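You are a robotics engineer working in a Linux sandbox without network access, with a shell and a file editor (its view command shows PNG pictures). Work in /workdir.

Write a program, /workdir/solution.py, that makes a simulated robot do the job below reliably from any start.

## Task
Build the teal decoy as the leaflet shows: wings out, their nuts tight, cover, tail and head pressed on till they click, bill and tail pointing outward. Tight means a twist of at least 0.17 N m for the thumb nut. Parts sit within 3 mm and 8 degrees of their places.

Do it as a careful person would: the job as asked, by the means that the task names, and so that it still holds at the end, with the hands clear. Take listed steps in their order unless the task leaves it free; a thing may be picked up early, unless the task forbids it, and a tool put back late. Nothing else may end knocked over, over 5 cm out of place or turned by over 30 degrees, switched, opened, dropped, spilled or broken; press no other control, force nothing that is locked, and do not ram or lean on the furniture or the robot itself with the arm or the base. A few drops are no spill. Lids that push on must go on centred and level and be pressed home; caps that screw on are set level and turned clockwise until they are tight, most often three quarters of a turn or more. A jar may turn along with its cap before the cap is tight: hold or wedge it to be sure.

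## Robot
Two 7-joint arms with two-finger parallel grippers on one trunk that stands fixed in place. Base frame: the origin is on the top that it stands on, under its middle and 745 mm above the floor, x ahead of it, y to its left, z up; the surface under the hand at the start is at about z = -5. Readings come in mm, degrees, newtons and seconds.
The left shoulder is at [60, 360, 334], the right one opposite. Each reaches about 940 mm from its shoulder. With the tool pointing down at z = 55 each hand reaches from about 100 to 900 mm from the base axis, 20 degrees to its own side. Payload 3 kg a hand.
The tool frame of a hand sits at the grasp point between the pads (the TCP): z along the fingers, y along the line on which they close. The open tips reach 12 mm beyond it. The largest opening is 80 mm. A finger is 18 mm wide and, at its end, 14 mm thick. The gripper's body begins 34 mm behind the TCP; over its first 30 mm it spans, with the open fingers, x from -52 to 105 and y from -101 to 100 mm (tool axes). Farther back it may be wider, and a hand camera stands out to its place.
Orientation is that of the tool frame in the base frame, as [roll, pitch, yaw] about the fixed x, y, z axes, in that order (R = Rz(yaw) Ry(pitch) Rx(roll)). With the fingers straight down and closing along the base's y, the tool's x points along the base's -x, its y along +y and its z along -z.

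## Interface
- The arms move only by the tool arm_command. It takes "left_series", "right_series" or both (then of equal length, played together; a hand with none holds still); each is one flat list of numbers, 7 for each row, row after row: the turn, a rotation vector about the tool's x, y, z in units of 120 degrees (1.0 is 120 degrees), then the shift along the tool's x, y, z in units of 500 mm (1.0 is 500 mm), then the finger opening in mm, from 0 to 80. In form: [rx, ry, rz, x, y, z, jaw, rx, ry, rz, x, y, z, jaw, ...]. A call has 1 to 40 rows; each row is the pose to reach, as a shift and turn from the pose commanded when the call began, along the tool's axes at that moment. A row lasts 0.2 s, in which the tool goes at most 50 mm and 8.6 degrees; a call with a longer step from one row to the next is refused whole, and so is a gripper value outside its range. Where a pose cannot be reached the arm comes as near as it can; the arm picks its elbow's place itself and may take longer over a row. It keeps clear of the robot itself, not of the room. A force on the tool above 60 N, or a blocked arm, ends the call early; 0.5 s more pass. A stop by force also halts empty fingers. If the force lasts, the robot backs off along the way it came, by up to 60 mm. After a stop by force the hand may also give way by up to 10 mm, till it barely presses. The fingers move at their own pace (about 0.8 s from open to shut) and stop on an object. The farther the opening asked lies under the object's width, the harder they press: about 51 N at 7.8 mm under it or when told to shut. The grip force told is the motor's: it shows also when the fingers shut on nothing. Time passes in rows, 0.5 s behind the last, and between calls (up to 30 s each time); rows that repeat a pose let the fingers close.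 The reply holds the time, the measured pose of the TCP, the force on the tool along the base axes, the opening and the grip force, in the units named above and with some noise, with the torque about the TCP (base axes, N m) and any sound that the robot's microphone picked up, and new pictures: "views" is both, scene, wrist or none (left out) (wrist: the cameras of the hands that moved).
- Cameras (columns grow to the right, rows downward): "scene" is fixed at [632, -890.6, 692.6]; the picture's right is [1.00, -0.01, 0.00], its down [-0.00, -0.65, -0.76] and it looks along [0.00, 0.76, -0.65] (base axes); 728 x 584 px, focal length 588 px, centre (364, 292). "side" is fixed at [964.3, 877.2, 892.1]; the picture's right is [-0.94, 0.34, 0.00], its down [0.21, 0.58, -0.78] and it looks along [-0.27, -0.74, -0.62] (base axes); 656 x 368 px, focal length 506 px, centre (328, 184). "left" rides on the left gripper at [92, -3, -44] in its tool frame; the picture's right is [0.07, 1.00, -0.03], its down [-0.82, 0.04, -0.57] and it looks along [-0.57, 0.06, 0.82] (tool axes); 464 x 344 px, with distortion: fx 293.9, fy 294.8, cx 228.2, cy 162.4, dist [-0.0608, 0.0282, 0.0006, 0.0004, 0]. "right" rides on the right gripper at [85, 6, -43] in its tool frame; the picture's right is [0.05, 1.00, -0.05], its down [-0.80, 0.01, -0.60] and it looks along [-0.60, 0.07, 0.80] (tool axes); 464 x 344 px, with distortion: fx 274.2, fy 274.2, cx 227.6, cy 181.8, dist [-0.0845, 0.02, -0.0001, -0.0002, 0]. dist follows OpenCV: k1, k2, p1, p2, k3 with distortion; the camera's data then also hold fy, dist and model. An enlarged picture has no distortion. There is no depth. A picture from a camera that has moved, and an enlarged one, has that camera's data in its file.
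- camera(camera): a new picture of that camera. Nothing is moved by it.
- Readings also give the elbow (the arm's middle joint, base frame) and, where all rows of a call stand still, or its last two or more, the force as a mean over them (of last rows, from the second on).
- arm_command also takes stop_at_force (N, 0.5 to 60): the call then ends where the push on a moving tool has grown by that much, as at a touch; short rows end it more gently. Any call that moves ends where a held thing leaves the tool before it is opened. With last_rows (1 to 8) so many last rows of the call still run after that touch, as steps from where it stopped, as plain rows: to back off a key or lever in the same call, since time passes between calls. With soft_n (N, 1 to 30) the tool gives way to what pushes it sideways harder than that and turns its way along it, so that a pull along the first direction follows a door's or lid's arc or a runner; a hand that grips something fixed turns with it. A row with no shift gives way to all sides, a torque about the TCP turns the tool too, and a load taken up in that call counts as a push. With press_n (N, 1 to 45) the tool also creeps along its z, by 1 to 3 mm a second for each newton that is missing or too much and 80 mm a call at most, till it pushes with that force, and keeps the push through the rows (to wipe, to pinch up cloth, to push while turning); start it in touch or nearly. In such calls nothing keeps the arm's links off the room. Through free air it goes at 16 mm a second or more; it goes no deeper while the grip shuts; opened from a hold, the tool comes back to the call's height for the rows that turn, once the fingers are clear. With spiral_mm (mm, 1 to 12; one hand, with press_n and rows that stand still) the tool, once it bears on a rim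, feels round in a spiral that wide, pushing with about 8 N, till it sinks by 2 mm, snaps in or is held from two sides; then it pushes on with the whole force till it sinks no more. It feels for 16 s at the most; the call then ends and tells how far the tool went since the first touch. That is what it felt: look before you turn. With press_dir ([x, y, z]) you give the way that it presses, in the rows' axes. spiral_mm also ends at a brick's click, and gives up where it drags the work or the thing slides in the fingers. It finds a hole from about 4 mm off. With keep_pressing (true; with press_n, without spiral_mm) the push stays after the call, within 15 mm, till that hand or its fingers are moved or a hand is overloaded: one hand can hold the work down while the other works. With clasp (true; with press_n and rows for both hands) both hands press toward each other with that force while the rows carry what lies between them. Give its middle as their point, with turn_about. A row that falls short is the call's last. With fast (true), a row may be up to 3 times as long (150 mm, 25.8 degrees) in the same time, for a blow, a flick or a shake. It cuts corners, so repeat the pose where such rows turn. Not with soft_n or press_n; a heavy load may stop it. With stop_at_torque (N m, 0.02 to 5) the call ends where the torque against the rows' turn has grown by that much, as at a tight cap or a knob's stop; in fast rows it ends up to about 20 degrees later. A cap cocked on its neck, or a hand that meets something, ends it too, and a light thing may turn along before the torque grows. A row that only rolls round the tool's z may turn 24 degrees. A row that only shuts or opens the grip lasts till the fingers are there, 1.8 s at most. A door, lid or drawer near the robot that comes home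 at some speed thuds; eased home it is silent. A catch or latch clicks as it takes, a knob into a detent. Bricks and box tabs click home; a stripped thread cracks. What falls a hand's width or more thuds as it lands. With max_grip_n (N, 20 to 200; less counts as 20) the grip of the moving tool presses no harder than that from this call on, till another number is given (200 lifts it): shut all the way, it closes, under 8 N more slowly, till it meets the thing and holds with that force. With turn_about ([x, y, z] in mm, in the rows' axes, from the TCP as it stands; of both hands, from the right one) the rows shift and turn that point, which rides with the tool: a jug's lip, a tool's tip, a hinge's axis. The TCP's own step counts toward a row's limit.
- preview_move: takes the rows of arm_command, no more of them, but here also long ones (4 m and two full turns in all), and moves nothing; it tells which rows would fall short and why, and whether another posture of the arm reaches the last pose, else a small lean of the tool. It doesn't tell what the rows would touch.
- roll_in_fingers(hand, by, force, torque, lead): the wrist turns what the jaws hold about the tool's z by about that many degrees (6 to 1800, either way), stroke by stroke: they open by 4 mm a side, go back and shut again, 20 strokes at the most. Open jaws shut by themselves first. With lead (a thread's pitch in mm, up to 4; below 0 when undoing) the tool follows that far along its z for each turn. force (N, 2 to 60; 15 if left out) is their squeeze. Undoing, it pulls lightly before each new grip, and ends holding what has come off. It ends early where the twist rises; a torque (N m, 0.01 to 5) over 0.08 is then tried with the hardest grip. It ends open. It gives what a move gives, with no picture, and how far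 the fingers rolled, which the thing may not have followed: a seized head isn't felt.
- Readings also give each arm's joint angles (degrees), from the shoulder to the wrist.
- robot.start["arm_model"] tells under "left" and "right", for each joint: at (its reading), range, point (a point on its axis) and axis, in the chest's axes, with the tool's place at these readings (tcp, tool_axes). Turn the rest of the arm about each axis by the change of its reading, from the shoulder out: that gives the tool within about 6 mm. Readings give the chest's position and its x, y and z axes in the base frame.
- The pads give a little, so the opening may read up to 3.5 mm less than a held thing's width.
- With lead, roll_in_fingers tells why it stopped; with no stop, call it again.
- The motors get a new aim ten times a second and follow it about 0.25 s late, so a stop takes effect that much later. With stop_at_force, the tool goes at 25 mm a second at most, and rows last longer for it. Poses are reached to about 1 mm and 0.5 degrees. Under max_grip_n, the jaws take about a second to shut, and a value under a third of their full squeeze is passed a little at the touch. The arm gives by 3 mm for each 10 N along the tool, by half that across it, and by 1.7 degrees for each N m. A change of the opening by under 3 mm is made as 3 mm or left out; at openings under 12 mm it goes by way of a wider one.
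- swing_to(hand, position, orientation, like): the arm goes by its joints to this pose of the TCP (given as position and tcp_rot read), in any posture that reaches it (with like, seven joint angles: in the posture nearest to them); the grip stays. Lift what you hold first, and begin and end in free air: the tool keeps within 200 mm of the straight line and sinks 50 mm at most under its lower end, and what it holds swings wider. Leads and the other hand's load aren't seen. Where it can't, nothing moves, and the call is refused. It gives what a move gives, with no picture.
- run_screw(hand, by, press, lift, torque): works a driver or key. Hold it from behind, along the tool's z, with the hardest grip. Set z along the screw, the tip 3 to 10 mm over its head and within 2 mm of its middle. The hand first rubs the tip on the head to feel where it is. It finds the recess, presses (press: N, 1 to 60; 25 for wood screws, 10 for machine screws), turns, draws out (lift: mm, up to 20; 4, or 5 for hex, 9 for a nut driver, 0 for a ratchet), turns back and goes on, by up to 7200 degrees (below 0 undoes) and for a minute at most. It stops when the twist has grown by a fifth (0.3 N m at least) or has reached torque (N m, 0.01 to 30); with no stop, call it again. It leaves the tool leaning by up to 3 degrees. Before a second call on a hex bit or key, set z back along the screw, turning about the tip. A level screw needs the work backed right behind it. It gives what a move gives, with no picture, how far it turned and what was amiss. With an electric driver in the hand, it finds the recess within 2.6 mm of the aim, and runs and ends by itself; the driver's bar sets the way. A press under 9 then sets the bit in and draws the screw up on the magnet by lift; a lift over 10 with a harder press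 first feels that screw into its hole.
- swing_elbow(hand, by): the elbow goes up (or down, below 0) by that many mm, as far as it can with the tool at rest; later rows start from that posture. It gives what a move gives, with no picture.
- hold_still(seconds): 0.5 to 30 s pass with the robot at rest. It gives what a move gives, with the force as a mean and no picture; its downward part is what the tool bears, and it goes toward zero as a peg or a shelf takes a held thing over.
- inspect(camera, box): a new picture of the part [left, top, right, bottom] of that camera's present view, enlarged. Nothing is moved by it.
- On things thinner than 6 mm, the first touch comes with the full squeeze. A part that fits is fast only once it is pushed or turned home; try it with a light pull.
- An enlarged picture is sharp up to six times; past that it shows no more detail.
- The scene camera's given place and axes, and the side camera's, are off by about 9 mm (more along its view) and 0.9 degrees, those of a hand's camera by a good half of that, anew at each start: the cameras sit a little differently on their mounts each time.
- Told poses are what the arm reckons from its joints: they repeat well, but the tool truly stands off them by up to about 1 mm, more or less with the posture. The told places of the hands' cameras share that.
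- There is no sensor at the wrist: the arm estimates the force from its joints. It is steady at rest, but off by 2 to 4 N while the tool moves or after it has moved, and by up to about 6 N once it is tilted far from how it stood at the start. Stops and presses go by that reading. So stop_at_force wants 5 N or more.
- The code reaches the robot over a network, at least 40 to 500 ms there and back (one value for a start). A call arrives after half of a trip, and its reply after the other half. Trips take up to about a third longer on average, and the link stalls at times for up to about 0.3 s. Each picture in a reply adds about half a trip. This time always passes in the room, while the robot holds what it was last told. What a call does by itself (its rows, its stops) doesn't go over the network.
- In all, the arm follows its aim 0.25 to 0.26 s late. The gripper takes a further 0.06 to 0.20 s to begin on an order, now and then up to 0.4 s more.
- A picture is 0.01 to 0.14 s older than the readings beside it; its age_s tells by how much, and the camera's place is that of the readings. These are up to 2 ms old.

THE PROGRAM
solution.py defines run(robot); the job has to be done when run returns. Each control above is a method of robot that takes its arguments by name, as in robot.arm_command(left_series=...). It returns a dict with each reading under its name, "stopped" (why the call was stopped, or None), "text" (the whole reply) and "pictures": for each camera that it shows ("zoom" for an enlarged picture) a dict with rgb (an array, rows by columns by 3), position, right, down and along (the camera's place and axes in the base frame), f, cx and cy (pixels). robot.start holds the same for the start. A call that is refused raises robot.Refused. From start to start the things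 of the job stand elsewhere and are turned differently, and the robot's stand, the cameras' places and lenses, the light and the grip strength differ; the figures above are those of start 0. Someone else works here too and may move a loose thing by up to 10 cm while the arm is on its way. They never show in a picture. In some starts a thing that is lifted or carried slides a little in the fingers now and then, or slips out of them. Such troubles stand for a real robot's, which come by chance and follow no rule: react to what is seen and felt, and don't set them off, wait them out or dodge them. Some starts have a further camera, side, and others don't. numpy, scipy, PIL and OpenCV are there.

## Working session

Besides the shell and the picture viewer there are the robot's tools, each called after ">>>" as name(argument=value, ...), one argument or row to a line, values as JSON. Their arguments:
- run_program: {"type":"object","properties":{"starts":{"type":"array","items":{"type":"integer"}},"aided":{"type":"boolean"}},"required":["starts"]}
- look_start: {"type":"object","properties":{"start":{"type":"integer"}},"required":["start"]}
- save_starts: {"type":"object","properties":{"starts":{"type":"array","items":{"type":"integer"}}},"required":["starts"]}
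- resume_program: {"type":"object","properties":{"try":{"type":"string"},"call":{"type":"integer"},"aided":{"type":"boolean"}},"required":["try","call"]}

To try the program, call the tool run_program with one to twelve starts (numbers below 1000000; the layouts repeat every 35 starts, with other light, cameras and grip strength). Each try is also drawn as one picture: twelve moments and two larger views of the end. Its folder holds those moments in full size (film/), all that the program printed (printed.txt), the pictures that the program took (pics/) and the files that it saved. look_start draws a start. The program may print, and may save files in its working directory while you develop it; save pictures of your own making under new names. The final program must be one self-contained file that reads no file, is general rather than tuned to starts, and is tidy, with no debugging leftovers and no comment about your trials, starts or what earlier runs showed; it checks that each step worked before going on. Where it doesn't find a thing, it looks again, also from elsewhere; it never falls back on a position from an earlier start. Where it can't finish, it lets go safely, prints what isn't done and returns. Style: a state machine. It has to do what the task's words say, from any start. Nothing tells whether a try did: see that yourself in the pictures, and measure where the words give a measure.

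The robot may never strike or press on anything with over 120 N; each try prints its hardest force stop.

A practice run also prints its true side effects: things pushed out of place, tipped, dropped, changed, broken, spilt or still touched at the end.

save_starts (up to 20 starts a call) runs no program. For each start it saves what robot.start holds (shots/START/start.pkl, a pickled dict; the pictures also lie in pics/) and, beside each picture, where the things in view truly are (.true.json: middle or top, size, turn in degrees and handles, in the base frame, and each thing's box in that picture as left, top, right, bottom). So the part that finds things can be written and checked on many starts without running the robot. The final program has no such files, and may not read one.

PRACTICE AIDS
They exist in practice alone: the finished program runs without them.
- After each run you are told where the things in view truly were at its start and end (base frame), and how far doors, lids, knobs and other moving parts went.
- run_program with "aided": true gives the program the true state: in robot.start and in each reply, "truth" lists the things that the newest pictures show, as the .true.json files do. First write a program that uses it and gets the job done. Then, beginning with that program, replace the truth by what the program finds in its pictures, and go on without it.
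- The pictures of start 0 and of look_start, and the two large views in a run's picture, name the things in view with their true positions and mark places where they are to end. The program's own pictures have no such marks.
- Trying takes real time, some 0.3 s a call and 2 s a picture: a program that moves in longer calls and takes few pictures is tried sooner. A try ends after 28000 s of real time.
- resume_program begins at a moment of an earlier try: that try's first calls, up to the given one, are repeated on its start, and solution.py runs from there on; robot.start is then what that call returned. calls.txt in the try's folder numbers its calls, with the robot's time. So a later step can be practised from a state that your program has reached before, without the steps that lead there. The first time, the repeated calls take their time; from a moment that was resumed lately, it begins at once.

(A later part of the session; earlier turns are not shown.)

```bash
cd /workdir && for r in 029_start55 029_start47 028_start101; do sed -n '/^SCREW right nut/,/^EXAMINE left nut/p' runs/$r/out.txt | cut -c1-150; done; sed -n '/^ALIGN receiver/,/^EXAMINE cover/p' runs/029_start73/out.txt | cut -c1-150
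```

```text
SCREW right nut  #266 t=703
      [267 roll_in_fingers] fingers rolled: 720.0 | strokes: 5
   turns 4.3 [-0.19  0.71  4.59]
      [269 roll_in_fingers] fingers rolled: 720.0 | strokes: 5
   turns 2.3 [-0.29  0.61  0.39]
      [271 roll_in_fingers] fingers rolled: 720.0 | strokes: 5
   turns 0.3 [ 0.11  0.41 -0.91]
      [273 roll_in_fingers] fingers rolled: 184.0 | strokes: 4 | stopped: the twist at the wrist rose to the torque asked for
   turns -0.2 [-0.39  0.01 -0.71]
CHECK right nut  #274 t=910
   body merit 0.61 [-0.19  0.15 -0.04 -0.   -0.01  0.29]
   body merit 0.67 [ 0.72 -0.45 -0.36 -0.01 -0.   -0.03]
   check 0.78 [-0.17 -0.08 -0.36 -0.25  0.33  0.27]
TIGHTEN right nut  #278 t=919
   wedged True [-124.83   42.62  -19.84] 25
      [284 roll_in_fingers] fingers rolled: 45.0 | strokes: 1
      [286 roll_in_fingers] fingers rolled: 45.0 | strokes: 2
      [288 roll_in_fingers] fingers rolled: 45.0 | strokes: 1
CHECK right nut  #292 t=979
   body merit 0.64 [-0.47 -0.94  0.08  0.02 -0.   -1.  ]
   body merit 0.65 [-0.77  0.32  0.01 -0.02 -0.01  0.04]
   check 0.79 [-0.1  -0.07 -0.42 -0.1  -0.13 -0.22]
TIGHTEN right nut  #296 t=988
   wedged True [-118.85   51.42  -16.32] 45
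      [302 roll_in_fingers] fingers rolled: 6.0 | strokes: 2 | stopped: the twist at the wrist rose to the torque asked for
CHECK right nut  #305 t=1030
   body merit 0.13 [-0.71  0.22 -0.02 -0.    0.   -1.27]
   body merit 0.17 [ 0.44 -0.41 -0.08  0.   -0.   -0.89]
Trouble: the body is not where it was
RECOVER right nut  #309 t=1040
   body anew [0.53 0.29 0.53 0.31 0.31 0.53 0.53 0.3 ] [ 0.11 -5.57 -0.19  0.    0.   -7.7 ]
CHECK right nut  #317 t=1069
   body merit 0.57 [ 1.07 -0.28  0.13  0.    0.   -0.08]
   body merit 0.63 [-0.08  0.13 -0.14  0.   -0.01  0.2 ]
   check 0.73 [-0.23 -0.31 -0.39 -0.77  0.35  0.11]
CHOOSE right nut  #323 t=1093
EXAMINE left nut  #323 t=1093
SCREW right nut  #295 t=815
      [296 roll_in_fingers] fingers rolled: 720.0 | strokes: 5
   turns 3.8 [ 0.09 -1.5   3.63]
      [298 roll_in_fingers] fingers rolled: 720.0 | strokes: 5
   turns 1.8 [ 0.29 -0.5   1.23]
      [300 roll_in_fingers] fingers rolled: 720.0 | strokes: 5
   turns -0.2 [-1.11 -0.4  -1.07]
      [302 roll_in_fingers] fingers rolled: 12.0 | strokes: 2 | stopped: the twist at the wrist rose to the torque asked for
   turns -0.2 [-0.21  0.    0.53]
CHECK right nut  #303 t=1001
   body merit 0.61 [-0.28 -2.89 -0.2  -0.   -0.   -2.66]
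   body merit 0.56 [-0.03  0.56 -0.26 -0.02  0.01 -0.04]
   check 0.73 [ 0.04 -0.05 -0.22  0.66 -0.18  0.17]
TIGHTEN right nut  #307 t=1009
   wedged True [-118.6    57.59  -21.26] 65
      [313 roll_in_fingers] fingers rolled: 45.0 | strokes: 1
      [315 roll_in_fingers] fingers rolled: 45.0 | strokes: 1
      [317 roll_in_fingers] fingers rolled: 21.0 | strokes: 2 | stopped: the twist at the wrist rose to the torque asked for
CHECK right nut  #320 t=1072
   body merit 0.12 [ 0.69 -1.12 -0.11 -0.    0.    0.36]
   body merit 0.16 [-0.62 -2.14 -0.11 -0.   -0.   -1.96]
Trouble: the body is not where it was
RECOVER right nut  #324 t=1082
   body anew [0.46 0.23 0.45 0.27 0.45 0.26 0.26 0.45] [ 1.54 -6.51 -0.07 -0.01 -0.   -6.96]
CHECK right nut  #333 t=1118
   body merit 0.58 [-0.85 -0.05 -0.16 -0.01  0.01 -0.02]
   body merit 0.60 [-0.13  0.45  0.43  0.    0.01 -0.2 ]
   check 0.72 [ 0.02  0.15 -0.18  1.14 -0.06  0.7 ]
CHOOSE right nut  #340 t=1144
EXAMINE left nut  #340 t=1144
SCREW right nut  #250 t=614
      [251 roll_in_fingers] fingers rolled: 720.0 | strokes: 5
   turns 4.0 [ 0.35 -1.74  4.5 ]
      [253 roll_in_fingers] fingers rolled: 720.0 | strokes: 5
   turns 2.0 [-0.45 -1.44  1.5 ]
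      [255 roll_in_fingers] fingers rolled: 720.0 | strokes: 5
   turns -0.0 [-0.25 -1.64  0.4 ]
      [257 roll_in_fingers] fingers rolled: 185.0 | strokes: 4 | stopped: the twist at the wrist rose to the torque asked for
   turns -0.5 [-0.35 -0.84 -0.2 ]
CHECK right nut  #258 t=810
   body merit 0.63 [-1.33  0.8  -0.17 -0.02 -0.01 -1.57]
   body merit 0.61 [-0.03  0.09 -0.01 -0.    0.   -0.02]
   check 0.71 [-0.09 -0.01 -0.55 -0.04  0.51 -0.5 ]
TIGHTEN right nut  #262 t=819
   wedged True [127.46  -9.04 -21.33] 65
      [270 roll_in_fingers] fingers rolled: 45.0 | strokes: 2
      [272 roll_in_fingers] fingers rolled: 45.0 | strokes: 2
      [274 roll_in_fingers] fingers rolled: 33.0 | strokes: 2 | stopped: the twist at the wrist rose to the torque asked for
CHECK right nut  #277 t=909
   body merit 0.11 [ 0.02  0.3   0.05 -0.    0.    0.04]
   body merit 0.22 [-4.41 -0.68  0.42  0.    0.   -0.14]
Trouble: the body is not where it was
RECOVER right nut  #281 t=918
   body anew [0.49 0.28 0.48 0.29 0.49 0.28 0.48 0.29] [-3.65  6.05  0.08 -0.03  0.04 -8.89]
CHECK right nut  #289 t=947
   body merit 0.63 [ 0.37  0.18 -0.2   0.01  0.    0.04]
   body merit 0.51 [ 0.2   0.52  0.14  0.    0.   -0.03]
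   check 0.71 [ 0.01  0.08 -0.28 -0.04  0.26 -1.42]
CHOOSE right nut  #294 t=966
EXAMINE left nut  #294 t=966
ALIGN receiver  #253 t=618
   body merit 0.57 [ 0.16  0.54  0.3   0.03  0.01 -0.01]
   body merit 0.64 [ 0.04 -0.29  0.14 -0.01  0.   -0.05]
   held merit - 0.78 [-0.1  -0.71 -0.29  0.27 -0.    0.4 ]
SEAT receiver  #258 t=632
      [259 arm_command] stopped in row 23 (left hand): the force on the tool changed by as much as was asked; the commanded pose now lies on the row's
   short 3.2 [-0.1 -1.1  2.2] [ 0.57 -0.13  3.2 ]
      [264 arm_command] stopped in row 4 (left hand): the force on the tool changed by as much as was asked; the commanded pose now lies on the row's 
   short 3.4 [ 1.4 -0.8  2.4] [-0.03  0.27  3.4 ]
      [265 arm_command] the left tool went since the first touch: [0.3, -0.8, 0.0] | stopped in row 3 (left hand): it sank and bears again, or is held
      [266 arm_command] stopped in row 3 (left hand): the force on the tool changed by as much as was asked; the commanded pose now lies on the row's 
   short 3.3 [ 1.  -0.3 -0.6] [ 0.07 -0.33  3.3 ]
   lifted [-1.1  0.3  1.8]
Trouble: the receiver does not go into its place
RECOVER receiver  #267 t=651
   body anew [0.48 0.29 0.48 0.29 0.49 0.29 0.49 0.29] [-0.86 -0.19 -0.45  0.01 -0.02 -0.03]
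PLAN receiver  #277 t=686
   plan False [('left', 0, 0, None), ('left', 0.9, 4.4, 0)]
ALIGN receiver  #277 t=686
   body merit 0.55 [ 0.59  0.08 -0.26  0.   -0.   -0.08]
   body merit 0.65 [-0.03  0.42  0.59 -0.01  0.01  0.07]
   held merit - 0.75 [ 0.29 -0.22  3.05 -0.04  0.19 -0.52]
SEAT receiver  #285 t=711
      [286 arm_command] stopped in row 24 (left hand): the force on the tool changed by as much as was asked; the commanded pose now lies on the row's
   short 0.2 [1.2 1.1 1.1] [ 0.16 -0.26  0.16]
CHECK receiver  #288 t=719
   body merit 0.64 [-0.07  0.16 -0.43  0.03 -0.    0.03]
   body merit 0.58 [-0.03 -0.28  0.2  -0.02  0.01 -0.05]
   check 0.66 [ 0.67  0.02  0.1  -0.04 -0.57  0.32]
CHOOSE receiver  #293 t=732
EXAMINE cover  #293 t=732
```

```bash
cd /workdir && cat dev/build.py && wc -l src/* && cat src/a_geom.py src/b_parts.py
```

```text
import glob,sys,base64,zlib
s=''.join(open(f).read() for f in sorted(glob.glob('/workdir/src/*.py')))
A=sys.argv[1:]
if not A: s=''.join(l for l in s.splitlines(True) if not l.rstrip().endswith('# DEV'))
else:
    st=[a for a in A if a.endswith('.pkl')]
    s+='\n\nimport pickle, base64, zlib\n_RESUME = '+('pickle.loads(zlib.decompress(base64.b64decode(%r)))'%base64.b64encode(zlib.compress(open(st[0],'rb').read())) if st else 'None')+'\n'
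    for f in A:
        if f not in st: s+='\n\n'+open(f'/workdir/dev/{f}.py').read()
compile(s,'solution.py','exec')
open('/workdir/solution.py','w').write(s); print(len(s.splitlines()),'lines')
   260 src/a_geom.py
   177 src/b_parts.py
   236 src/c_vision.py
   235 src/d_arms.py
   325 src/e_bench.py
   185 src/f_find.py
   212 src/g_rig.py
   400 src/h_job.py
  2030 total
"""Builds the teal decoy: electronics, cover, wings, thumb nuts, tail and head, in the leaflet's order.

Every part is found by fitting its shape to the edges in the hand cameras' pictures.  A state machine
takes each part through locate, pick, (turn over), align, seat and check.  Lengths are in mm, angles in
degrees unless said otherwise, and poses are 4 x 4 matrices in the base frame.
"""
import collections
import enum
import functools
import itertools

import cv2
import numpy as np
from scipy.optimize import least_squares
from scipy.spatial import cKDTree
from scipy.spatial.distance import cdist
from scipy.spatial.transform import Rotation

HANDS = ('left', 'right')
SIDE = {'left': 1, 'right': -1}
X, Y, Z = np.eye(3)


# ---------------------------------------------------------------- poses

def unit(v):
    v = np.asarray(v, float)
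    return v / np.maximum(np.linalg.norm(v, axis=-1, keepdims=True), 1e-12)


def frame(position=(0, 0, 0), axes=None):
    T = np.eye(4)
    T[:3, 3] = position
    if axes is not None:
        T[:3, :3] = axes
    return T


def shift(x=0.0, y=0.0, z=0.0):
    return frame((x, y, z))


def spin(radians):
    return cv2.Rodrigues(np.asarray(radians, float))[0]


def turn(axis, degrees):
    return frame(axes=spin(np.radians(degrees) * np.asarray(axis)))


def invert(T):
    return frame(-T[:3, :3].T @ T[:3, 3], T[:3, :3].T)


def carry(T, points):
    return np.asarray(points, float) @ T[:3, :3].T + T[:3, 3]


def rotvec(R):
    return Rotation.from_matrix(R[:3, :3]).as_rotvec()


def nudge(T, twist):
    """Shifts a pose and turns it (radians) about its own origin, both along the base axes."""
    return frame(T[:3, 3] + twist[:3], spin(twist[3:]) @ T[:3, :3])


def twist_between(A, B):
    return np.r_[B[:3, 3] - A[:3, 3], rotvec(B[:3, :3] @ A[:3, :3].T)]


def gap(A, B):
    """Distance and angle between two poses."""
    twist = twist_between(A, B)
    return np.linalg.norm(twist[:3]), np.degrees(np.linalg.norm(twist[3:]))


def heading(v):
    return np.degrees(np.arctan2(v[1], v[0]))


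def lean(v):
    """Angle of a unit vector from straight up."""
    return np.degrees(np.arccos(np.clip(v[2], -1, 1)))


def wrap(degrees, period=360):
    return (degrees + period / 2) % period - period / 2


def spread(xy, z, tilt, yaw):
    """Standard deviations of a twist."""
    return np.r_[xy, xy, z, np.radians([tilt, tilt, yaw])]


# ---------------------------------------------------------------- shapes

SOFT = 0.1   # weight of a rounded edge, whose place in a picture depends on the light
# For each tint, the mix of red, green and blue that it has more of than what lies around it.
CONTRAST = {'black': (-1, 0, 0.65), 'ink': (-1, -1, -1), 'red': (0.7, -1, 0), 'blue': (-1, 0, 0.7),
            'green': (-1, 0.7, 0), 'label': (0, 1, 0)}


class Solid:
    """A convex solid lofted through rings that run counter-clockwise, seen from the last one."""

    def __init__(self, rings, tint=None, soft_rings=(), soft_ribs=(), weight=1.0, seamless=()):
        self.rings, self.tint, self.weight = np.asarray(rings, float), tint, weight
        self.soft, self.seamless = (list(soft_rings), list(soft_ribs)), list(seamless)
        V = self.rings
        W = np.roll(V, -1, 1)
        side = unit(np.cross(W[1:] - V[:-1], V[1:] - W[:-1]))
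        cap = np.broadcast_to(unit(np.cross(V, W).sum((0, 1))), V[:1].shape)
        faces = np.concatenate([-cap, side, cap])
        hoops = np.stack([V, W, faces[:-1], faces[1:]], 2)
        hoops[self.seamless, :, 1] = V[self.seamless]
        ribs = np.stack([V[:-1], V[1:], np.roll(side, 1, 1), side], 2)
        creases = [((e[:, :, 2] * e[:, :, 3]).sum(-1) < 0.8).astype(float) for e in (hoops, ribs)]
        creases[0][self.soft[0]] = SOFT
        creases[1][:, self.soft[1]] = SOFT
        self.edges = np.concatenate([hoops.reshape(-1, 4, 3), ribs.reshape(-1, 4, 3)])
        self.creases = np.concatenate([c.ravel() for c in creases])
        self.outward = np.zeros((len(self.edges), 3))
        self.normals = np.vstack([side.reshape(-1, 3), -cap[0, :1], cap[0, :1]])
        corners = V.reshape(-1, 3)
        self.offsets = (corners @ self.normals.T).max(0)
        self.middle = (corners.min(0) + corners.max(0)) / 2
        self.radius = np.linalg.norm(corners - self.middle, axis=1).max()

    def moved(self, T):
        return Solid(carry(T, self.rings), self.tint, *self.soft, self.weight, self.seamless)

    def hides(self, points, eye, margin=-0.12):
        """Which of the points lie in or behind the solid, grown by the margin."""
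        rays = unit(eye - points)
        hidden = np.zeros(len(points), bool)
        near = np.linalg.norm(np.cross(self.middle - points, rays), axis=1) < self.radius + 2 * abs(margin)
        room = self.offsets + margin - points[near] @ self.normals.T
        rate = rays[near] @ self.normals.T + 1e-12
        steps = room / rate
        hidden[near] = np.where(rate < 0, steps, 0).max(1) < np.where(rate > 0, steps, 1e9).min(1)
        return hidden

    def skin(self, spacing):
        """Points spread over the surface."""
        V = np.concatenate([self.rings, self.rings[:, :1]], 1)
        bottom, top = (np.broadcast_to(self.rings[k].mean(0), V[:1].shape) for k in (0, -1))
        V = np.concatenate([bottom, V, top])
        for _ in range(2):
            counts = np.ceil(np.linalg.norm(np.diff(V, axis=0), axis=2).max(1) / (0.6 * spacing))
            V = np.concatenate([np.linspace(a, b, int(n) + 1) for a, b, n in zip(V, V[1:], counts)])
            V = V.transpose(1, 0, 2)
        points = V.reshape(-1, 3)
        points = points[np.argsort(-np.linalg.norm(points - self.middle, axis=1))]
        return points[np.unique(np.floor(points / spacing), axis=0, return_index=True)[1]]


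class Mark:
    """A printed line or the lip of a hole, seen from the side that its normal points to."""

    def __init__(self, points, normal, closed=True, weight=1.0, tint=None):
        self.points, self.normal = np.asarray(points, float), unit(normal)
        self.closed, self.weight, self.tint = closed, weight, tint
        a, b = self.points, np.roll(self.points, -1, 0)
        n = np.broadcast_to(self.normal, a.shape)
        self.edges = np.stack([a, b, n, n], 1)[:None if closed else -1]
        self.creases = np.ones(len(self.edges))
        outward = np.cross(b - a, n)
        self.outward = (outward * np.sign((outward * (a - a.mean(0))).sum()))[:len(self.edges)] * closed

    def moved(self, T):
        return Mark(carry(T, self.points), self.normal @ T[:3, :3].T, self.closed, self.weight, self.tint)


class Shape:
    """A thing made of solids and marks."""

    def __init__(self, pieces):
        self.pieces = pieces
        self.solids = [p for p in pieces if isinstance(p, Solid)]
        self.edges = np.concatenate([p.edges for p in pieces])
        self.creases = np.concatenate([p.creases for p in pieces])
        self.weights = np.concatenate([np.full(len(p.edges), p.weight) for p in pieces])
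        self.outward = np.concatenate([p.outward for p in pieces])
        self.contrast = np.concatenate([np.tile(CONTRAST.get(p.tint, (0, 0, 0)), (len(p.edges), 1)) for p in pieces])
        self.pale = all(s.tint == 'grey' for s in self.solids)
        self.corners = np.concatenate([s.rings.reshape(-1, 3) for s in self.solids])
        self.low, self.high = self.corners.min(0), self.corners.max(0)
        self.middle = (self.low + self.high) / 2
        self.radius = np.linalg.norm(self.corners - self.middle, axis=1).max()
        self.skins = {}

    def moved(self, T):
        return Shape([p.moved(T) for p in self.pieces])

    def scaled(self, factor):
        return self.moved(np.diag([factor, factor, factor, 1]))

    def skin(self, spacing=4.0):
        if spacing not in self.skins:
            self.skins[spacing] = np.concatenate([s.skin(spacing) for s in self.solids])
        return self.skins[spacing]

    def girth(self):
        """The widest ring of all its solids."""
        return max((ring for s in self.solids for ring in s.rings), key=lambda ring: np.ptp(ring, axis=0).sum())

    def hides(self, points, eye, margin=-0.12):
        return np.any([s.hides(points, eye, margin) for s in self.solids], axis=0)

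    def outline(self, eye, count):
        """Samples of the edges seen from the eye: edge numbers, fractions along them, weights, ways out."""
        a, b, n0, n1 = self.edges.transpose(1, 0, 2)
        sight = unit(eye - (a + b) / 2)
        f0, f1 = (n0 * sight).sum(1), (n1 * sight).sum(1)
        weights = self.weights * np.where(f0 * f1 < 0, 1, self.creases * (np.minimum(f0, f1) > 0.12))
        lengths = np.linalg.norm(np.cross(b - a, sight), axis=1) * weights ** 0.25
        ends = np.cumsum(lengths)
        along = (np.arange(count) + 0.5) / count * ends[-1]
        index = np.searchsorted(ends, along)
        fraction = 1 - (ends[index] - along) / lengths[index]
        seen = ~self.hides(self.on_edges(index, fraction), eye)
        outward = self.outward + (f0 * f1 < 0)[:, None] * (n0 * abs(f1)[:, None] + n1 * abs(f0)[:, None])
        return index[seen], fraction[seen], weights[index[seen]], outward[index[seen]]

    def on_edges(self, index, fraction):
        a, b = self.edges[index, 0], self.edges[index, 1]
        return a + fraction[:, None] * (b - a)


def circle(radius, z=0.0, sides=32):
    a = np.arange(sides) * 2 * np.pi / sides
    return np.c_[radius * np.cos(a), radius * np.sin(a), np.full(sides, z)]


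def rectangle(x0, x1, y0, y1, z=0.0):
    return np.array([[x0, y0, z], [x1, y0, z], [x1, y1, z], [x0, y1, z]], float)


def block(x0, x1, y0, y1, z0, z1, tint=None, weight=1.0):
    return Solid([rectangle(x0, x1, y0, y1, z) for z in (z0, z1)], tint, weight=weight)


def lathe(profile, tint=None, weight=1.0, seamless=()):
    return Solid([circle(r, z) for r, z in profile], tint, weight=weight, seamless=seamless)


def ellipsoid(radii, tint=None, weight=1.0):
    rings = np.array([circle(np.cos(a), np.sin(a), 28) for a in np.radians(np.linspace(-84, 84, 15))])
    return Solid(rings * radii, tint, weight=weight)


def rounded_box(dx, dy, z0, z1, r, tint=None, flat_foot=False, weight=1.0):
    a = np.radians(np.arange(4)[:, None] * 90 + np.linspace(0, 90, 5)).ravel()
    hubs = np.repeat([[1, 1], [-1, 1], [-1, -1], [1, -1]], 5, 0) * [dx / 2 - r, dy / 2 - r]
    arc = np.radians([0, 22.5, 45, 67.5, 88])
    foot = [(r, z0)] if flat_foot else [(r * np.cos(e), z0 + r - r * np.sin(e)) for e in arc[::-1]]
    profile = foot + [(r * np.cos(e), z1 - r + r * np.sin(e)) for e in arc]
    rings = [np.c_[hubs + w * np.c_[np.cos(a), np.sin(a)], np.full(20, z)] for w, z in profile]
    return Solid(rings, tint, [-3] if flat_foot else [2, -3], [2, 7, 12, 17], weight)


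# ---------------------------------------------------------------- the kit, at its nominal size

DECK = 64.0                  # height of the body's deck; the body's frame lies on it, with x toward the tail
POST_X, POST_Y, PEG_X = -8.62, 43.3, 85.65
POCKETS = {'battery': (-43.08, -12.61, 14.28), 'motor': (-6.1, 21.53, 16.66), 'receiver': (29.45, 43.57, 12.83)}
PITCH = 1.0                  # of the studs' thread
SNUG, TIGHT = 0.08, 0.17     # twists of a nut, in N m
BOARD = 12.0                 # thickness of the boards that parts may lie on


def body_shape():
    a = np.arange(48) * 2 * np.pi / 48
    oval = np.c_[np.cos(a), np.sin(a)]
    oval = np.sign(oval) * abs(oval) ** 0.8 * [135, 65.5]
    girths = (0.869, -DECK), (0.963, -52), (1, -33.6), (0.978, -15), (0.886, 0)
    pieces = [Solid([np.c_[oval * k - [0.94, 0], np.full(48, z)] for k, z in girths], soft_rings=[-1], weight=0.1)]
    pieces += [Mark(rectangle(x0, x1, -y, y), Z, tint='black') for x0, x1, y in POCKETS.values()]
    post = [rounded_box(27.08, 23.31, 0, 7.67, 2.57, 'black', flat_foot=True),
            rounded_box(10.07, 10.07, 7.67, 19.28, 0.8, flat_foot=True, weight=0.3),
            lathe([(2.76, 19.28), (2.76, 31.2), (1.76, 32.4)], weight=0.3)]
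    for side, peg in ((-1, 8.57), (1, 5.66)):
        pieces += [rounded_box(97.18, 2.82, 0, 4.43, 0.8, 'black', flat_foot=True).moved(shift(y=side * 20.24)),
                   rounded_box(2.82, 43.3, 0, 4.43, 0.8, 'black', flat_foot=True).moved(shift(side * 47.18)),
                   lathe([(peg, 0), (peg, 9.8), (peg - 1.37, 11.37)], 'black').moved(shift(side * PEG_X))]
        pieces += [piece.moved(shift(POST_X, side * POST_Y)) for piece in post]
    return Shape(pieces)


def leaflet_shape(margin=0):
    return Shape([block(-305, -8, -210 - margin, 210 + margin, 0, 1, 'label').moved(turn(Y, 60))])


def box_shape(dx, dy, height, tint):
    x, y = dx / 2, dy / 2
    label = Mark(rectangle(1.9 - x, x - 1.9, height - 22.7, height - 12.05, y + 0.22)[:, [0, 2, 1]], Y, tint='label')
    line = Mark(rectangle(1 - y, y - 1, height - 8.85, height - 7.65, x + 0.1)[:, [2, 0, 1]], X, tint='ink')
    return Shape([rounded_box(dx, dy, 0, height, 1.5, tint)]
                 + [mark.moved(turn(Z, a)) for mark in (label, line) for a in (0, 180)])


def cover_shape():
    shell = rounded_box(103.8, 49.95, 0, 23.15, 8.62, flat_foot=True)
    return Shape([Solid(shell.rings), Mark(rectangle(-48.9, 48.9, -22, 22), -Z, weight=0.3)])


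def wing_shape(side):
    blade = np.array([[-15.93, 12.42], [-25.51, 44.89], [-25.33, 77.01], [-8.22, 129.64], [12.93, 156.08],
                      [31.91, 121.6], [40.4, 82.36], [38.6, 33.72], [17.64, 11.77]])[::-side] * [1, side]
    near, far = side * 26.03, side * 80.97
    return Shape([rounded_box(26.77, 24.52, 0, 13.61, 1.41),
                  Solid([np.c_[blade, np.full(9, z)] for z in (6.75, 8.25)]),
                  Mark(rectangle(-5.33, 5.33, -5.33, 5.33, 13.61), Z, tint='ink'),
                  Mark(rectangle(-5.33, 5.33, -5.33, 5.33), -Z, tint='ink', weight=0.3),
                  Mark(rectangle(11.04, 34.85, near, far, 8.25), Z, tint='green'),
                  Mark(rectangle(11.04, 4.7, near, far, 8.25), Z, closed=False)])


def nut_shape():
    return Shape([lathe([(12.08, 4.8), (12.08, 14.45)]), lathe([(8.21, 0), (8.21, 4.8)]),
                  Mark(circle(3.17, 14.45), Z, tint='ink'), Mark(circle(4.19), -Z)])


def tail_shape():
    half = np.array([[7.78, 11.01], [40.22, 21.06], [54.84, 11.5]])
    fan = np.vstack([half * [1, -1], [62.23, 0], half[::-1]])
    return Shape([lathe([(15.33, 0), (15.33, 15.57), (13.78, 17.32)]),
                  Solid([np.c_[fan, z + 0.311 * fan[:, 0]] for z in (8.42, 9.92)])])


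def head_shape():
    pieces = [lathe([(20.12, 0), (17.64, 6)], seamless=[1]), lathe([(17.64, 6), (16.26, 14.14)], seamless=[0, 1]),
              lathe([(16.26, 14.14), (16.39, 34)]), Mark(circle(10.32), -Z, tint='ink'),
              ellipsoid([26.73, 18.18, 20.14]).moved(shift(-2.87, 0, 42.28)),
              ellipsoid([4.23, 8.03, 22.49], 'ink').moved(shift(-38.65, 0, 33.63) @ turn(Y, 76.11))]
    for side in (1, -1):
        patch = shift(5.82, side * 14.3, 45.67) @ turn(Z, -side * 8.84) @ turn(Y, 93.99)
        pieces += [ellipsoid([2.73] * 3, 'ink').moved(shift(-11.4, side * 15.59, 47.18)),
                   ellipsoid([6.34, 3.76, 12.56], 'green').moved(patch)]
    return Shape(pieces)


class Grasp:
    """A pose of the tool in a part's frame; firm says that the part can be put in place from it."""

    def __init__(self, pose, width, cost, firm):
        self.pose, self.width, self.cost, self.firm = pose, width, cost, firm


def pinch(point, closing, width, firm=False, cost=0.0):
    """Where the pads may bite on a part and along which line; the fingers may come from any side of it."""
    closing = spin(np.radians(closing) * Z) @ X if np.isscalar(closing) else closing
    approach = -Z if abs(closing[2]) < 0.5 else Y
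    return frame(point, np.c_[np.cross(closing, approach), closing, approach]), width, firm, cost


class Part:
    """One part of the kit: what it is like, where it belongs and where it is now.

    place is its origin on the body and turns are the yaws that fit there; depth is how far it sinks from
    the first touch; fastening is 'rest', 'click' or 'screw'; ups are its axes that may point up as it
    lies, and odd_ups those that may after a fall; twins are the turns about its middle that leave it
    looking much the same.
    """

    def __init__(self, name, shape, scale, place, turns, depth, fastening, pinches, colour, ups, odd_ups, twins=()):
        self.name, self.shape, self.depth, self.fastening = name, shape.scaled(scale), depth * scale, fastening
        self.goals = [frame(np.multiply(place, scale)) @ turn(Z, a) for a in turns]
        self.colour, self.ups, self.any_ups = colour, unit(ups), unit(ups + odd_ups)
        self.twins = [frame(self.shape.middle) @ T @ frame(-self.shape.middle) for T in (np.eye(4), *twins)]
        self.grasps = [grasp for T, width, firm, cost in pinches
                       for grasp in self.grasps_about(frame(T[:3, 3] * scale, T[:3, :3]), width * scale, firm, cost)]
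        self.pose, self.mounted = None, False
        self.fast = fastening == 'rest'   # whether it needs no more pressing or turning

    def squared(self, pose):
        """The same pose; a nut on its rim is turned about its axis so that one of its pinches is level."""
        on_rim = self.fastening == 'screw' and abs(pose[2, 2]) < 0.98
        return pose @ turn(Z, heading(pose[2]) + 90) if on_rim else pose

    def releases(self, grasp):
        """How the hand may stand to the part once it has put it down: a nut that is let go askew falls flat."""
        slips = (-30, 30) if self.fastening == 'screw' else ()
        return [grasp] + [Grasp(grasp.pose @ shift(z=7) @ turn(Y, a) @ shift(z=-7), grasp.width, 3, False) for a in slips]

    def grasps_about(self, bite, width, firm, cost):
        for angle in (*range(-180, 180, 15), -5, 5):
            T = bite @ turn(Y, angle) @ shift(z=-7)
            x, y, z = carry(invert(T), self.shape.skin(1.5)).T
            between = y[(abs(x) < 9.5) & (z > -6) & (z < 12.5)]
            if len(between) == 0 or abs(np.ptp(between) - width) > 5:
                continue
            T = T @ shift(y=(between.min() + between.max()) / 2)
            for pose in (T, T @ turn(Z, 180)):
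                if box_distance(hand_boxes(width + 7, swept=True), carry(invert(pose), self.shape.skin())) > 0.5:
                    yield Grasp(pose, np.ptp(between), cost, firm and abs(angle) <= 30)


def kit(scale):
    """The parts in the order of the leaflet's steps."""
    parts = []
    for name, dx, dy, height, colour in (('battery', 29.78, 27.82, 55.96, 'red'), ('motor', 26.9, 32.65, 44.2, 'grey'),
                                         ('receiver', 13.45, 24.98, 34.59, 'blue')):
        depth = height - 17.1
        pinches = [pinch((0, 0, z), axis, width, z > height - 5, cost) for z in (height - 3, height / 2, 9)
                   for axis, width, cost in ((Y, dy, 0), (X, dx, 0.3))]
        pinches += [pinch((0, 0, height / 2), Z, height, cost=1)]
        parts.append(Part(name, box_shape(dx, dy, height, colour), scale, (np.mean(POCKETS[name][:2]), 0, -depth),
                          (0, 180), depth, 'rest', pinches, colour, [Z, X, Y], [X + Z / 3, Y + Z / 3, X + Y],
                          [turn(X, 180), turn(Z, 90), turn(Z, 90) @ turn(X, 180)]))
    pinches = [pinch((x, 0, 10), Y, 50, abs(x) < 25, abs(x) / 30) for x in (-30, -18, 0, 18, 30)]
    pinches += [pinch((x, y, 11.6), Z, 23.2, cost=2) for x in (-30, 30) for y in (-12, 12)]
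    parts.append(Part('cover', cover_shape(), scale, (0, 0, 0), (0, 180), 4.4, 'click', pinches, 'brown', [Z],
                      [-Z, Y, Z + Y / 4], [turn(X, 180)]))
    for side, name in ((1, 'right wing'), (-1, 'left wing')):
        pinches = [pinch((0, 0, z), X, 26.8, z > 5, cost) for z, cost in ((4, 0), (8, 0), (11, 0.7), (13, 2))]
        pinches += [pinch((x, 0, 14.1), Y, 24.5, cost=2 + abs(x) / 5) for x in (-5, 0, 5)]
        pinches += [pinch((x, side * y, 7.5), Z, 1.5) for x, y in ((-10, 65), (25, 85))]
        parts.append(Part(name, wing_shape(side), scale, (POST_X, side * POST_Y, 7.67), (0,), 11.6, 'rest', pinches,
                          'brown', [Z, Z + 0.3 * Y, Z - 0.3 * Y], [-Z, Z + 0.3 * X, Z - 0.3 * X]))
    pinches = [pinch((0, 0, z), a, 24.2, z > 10) for a in range(0, 180, 30) for z in (11.5, 7)]
    for side, name in ((1, 'right nut'), (-1, 'left nut')):
        parts.append(Part(name, nut_shape(), scale, (POST_X, side * POST_Y, 21.28), range(0, 360, 30), 11.1, 'screw',
                          pinches, 'brass', [Z, X], [X + 0.8 * Z], [turn(X, 180)]))
    pinches = [pinch((0, 0, z), 90 + a, 30.7, z > 6, abs(a) / 20 + abs(z - 9) / 5)
               for z, a in ((9, 0), (9, 20), (9, -20), (12.5, 0), (5.5, 0))]
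    pinches += [pinch((x, y, 9.2 + 0.311 * x), unit([-0.311, 0, 1]), 1.5, cost=1) for x, y in ((52, 0), (47, 6), (47, -6))]
    pinches += [pinch((0, 0, 8.7), Z, 17.3, cost=1)]
    parts.append(Part('tail', tail_shape(), scale, (PEG_X, 0, 0), (0,), 11.4, 'click', pinches, 'black', [Z],
                      [X / 6 - Z, X / 7 + Y, X / 7 - Y, Z - 0.6 * X]))
    pinches = [pinch((-2.9, 0, 39), Y, 36.5, True), pinch((-2.9, 0, 31), Z, 62.4, cost=3)]
    pinches += [pinch((0, 0, 15), a, 35) for a in range(0, 180, 15)]
    parts.append(Part('head', head_shape(), scale, (-PEG_X, 0, 0), (0,), 11.4, 'click', pinches, 'rust',
                      [Z] + [(0, y, z) for y in (1, -1) for z in (0.25, -0.07, -0.5)],
                      [-X, 0.6 * Y - X, -0.6 * Y - X, X / 4 + Y, X / 4 - Y, 0.7 * X + Z]))
    return parts
```

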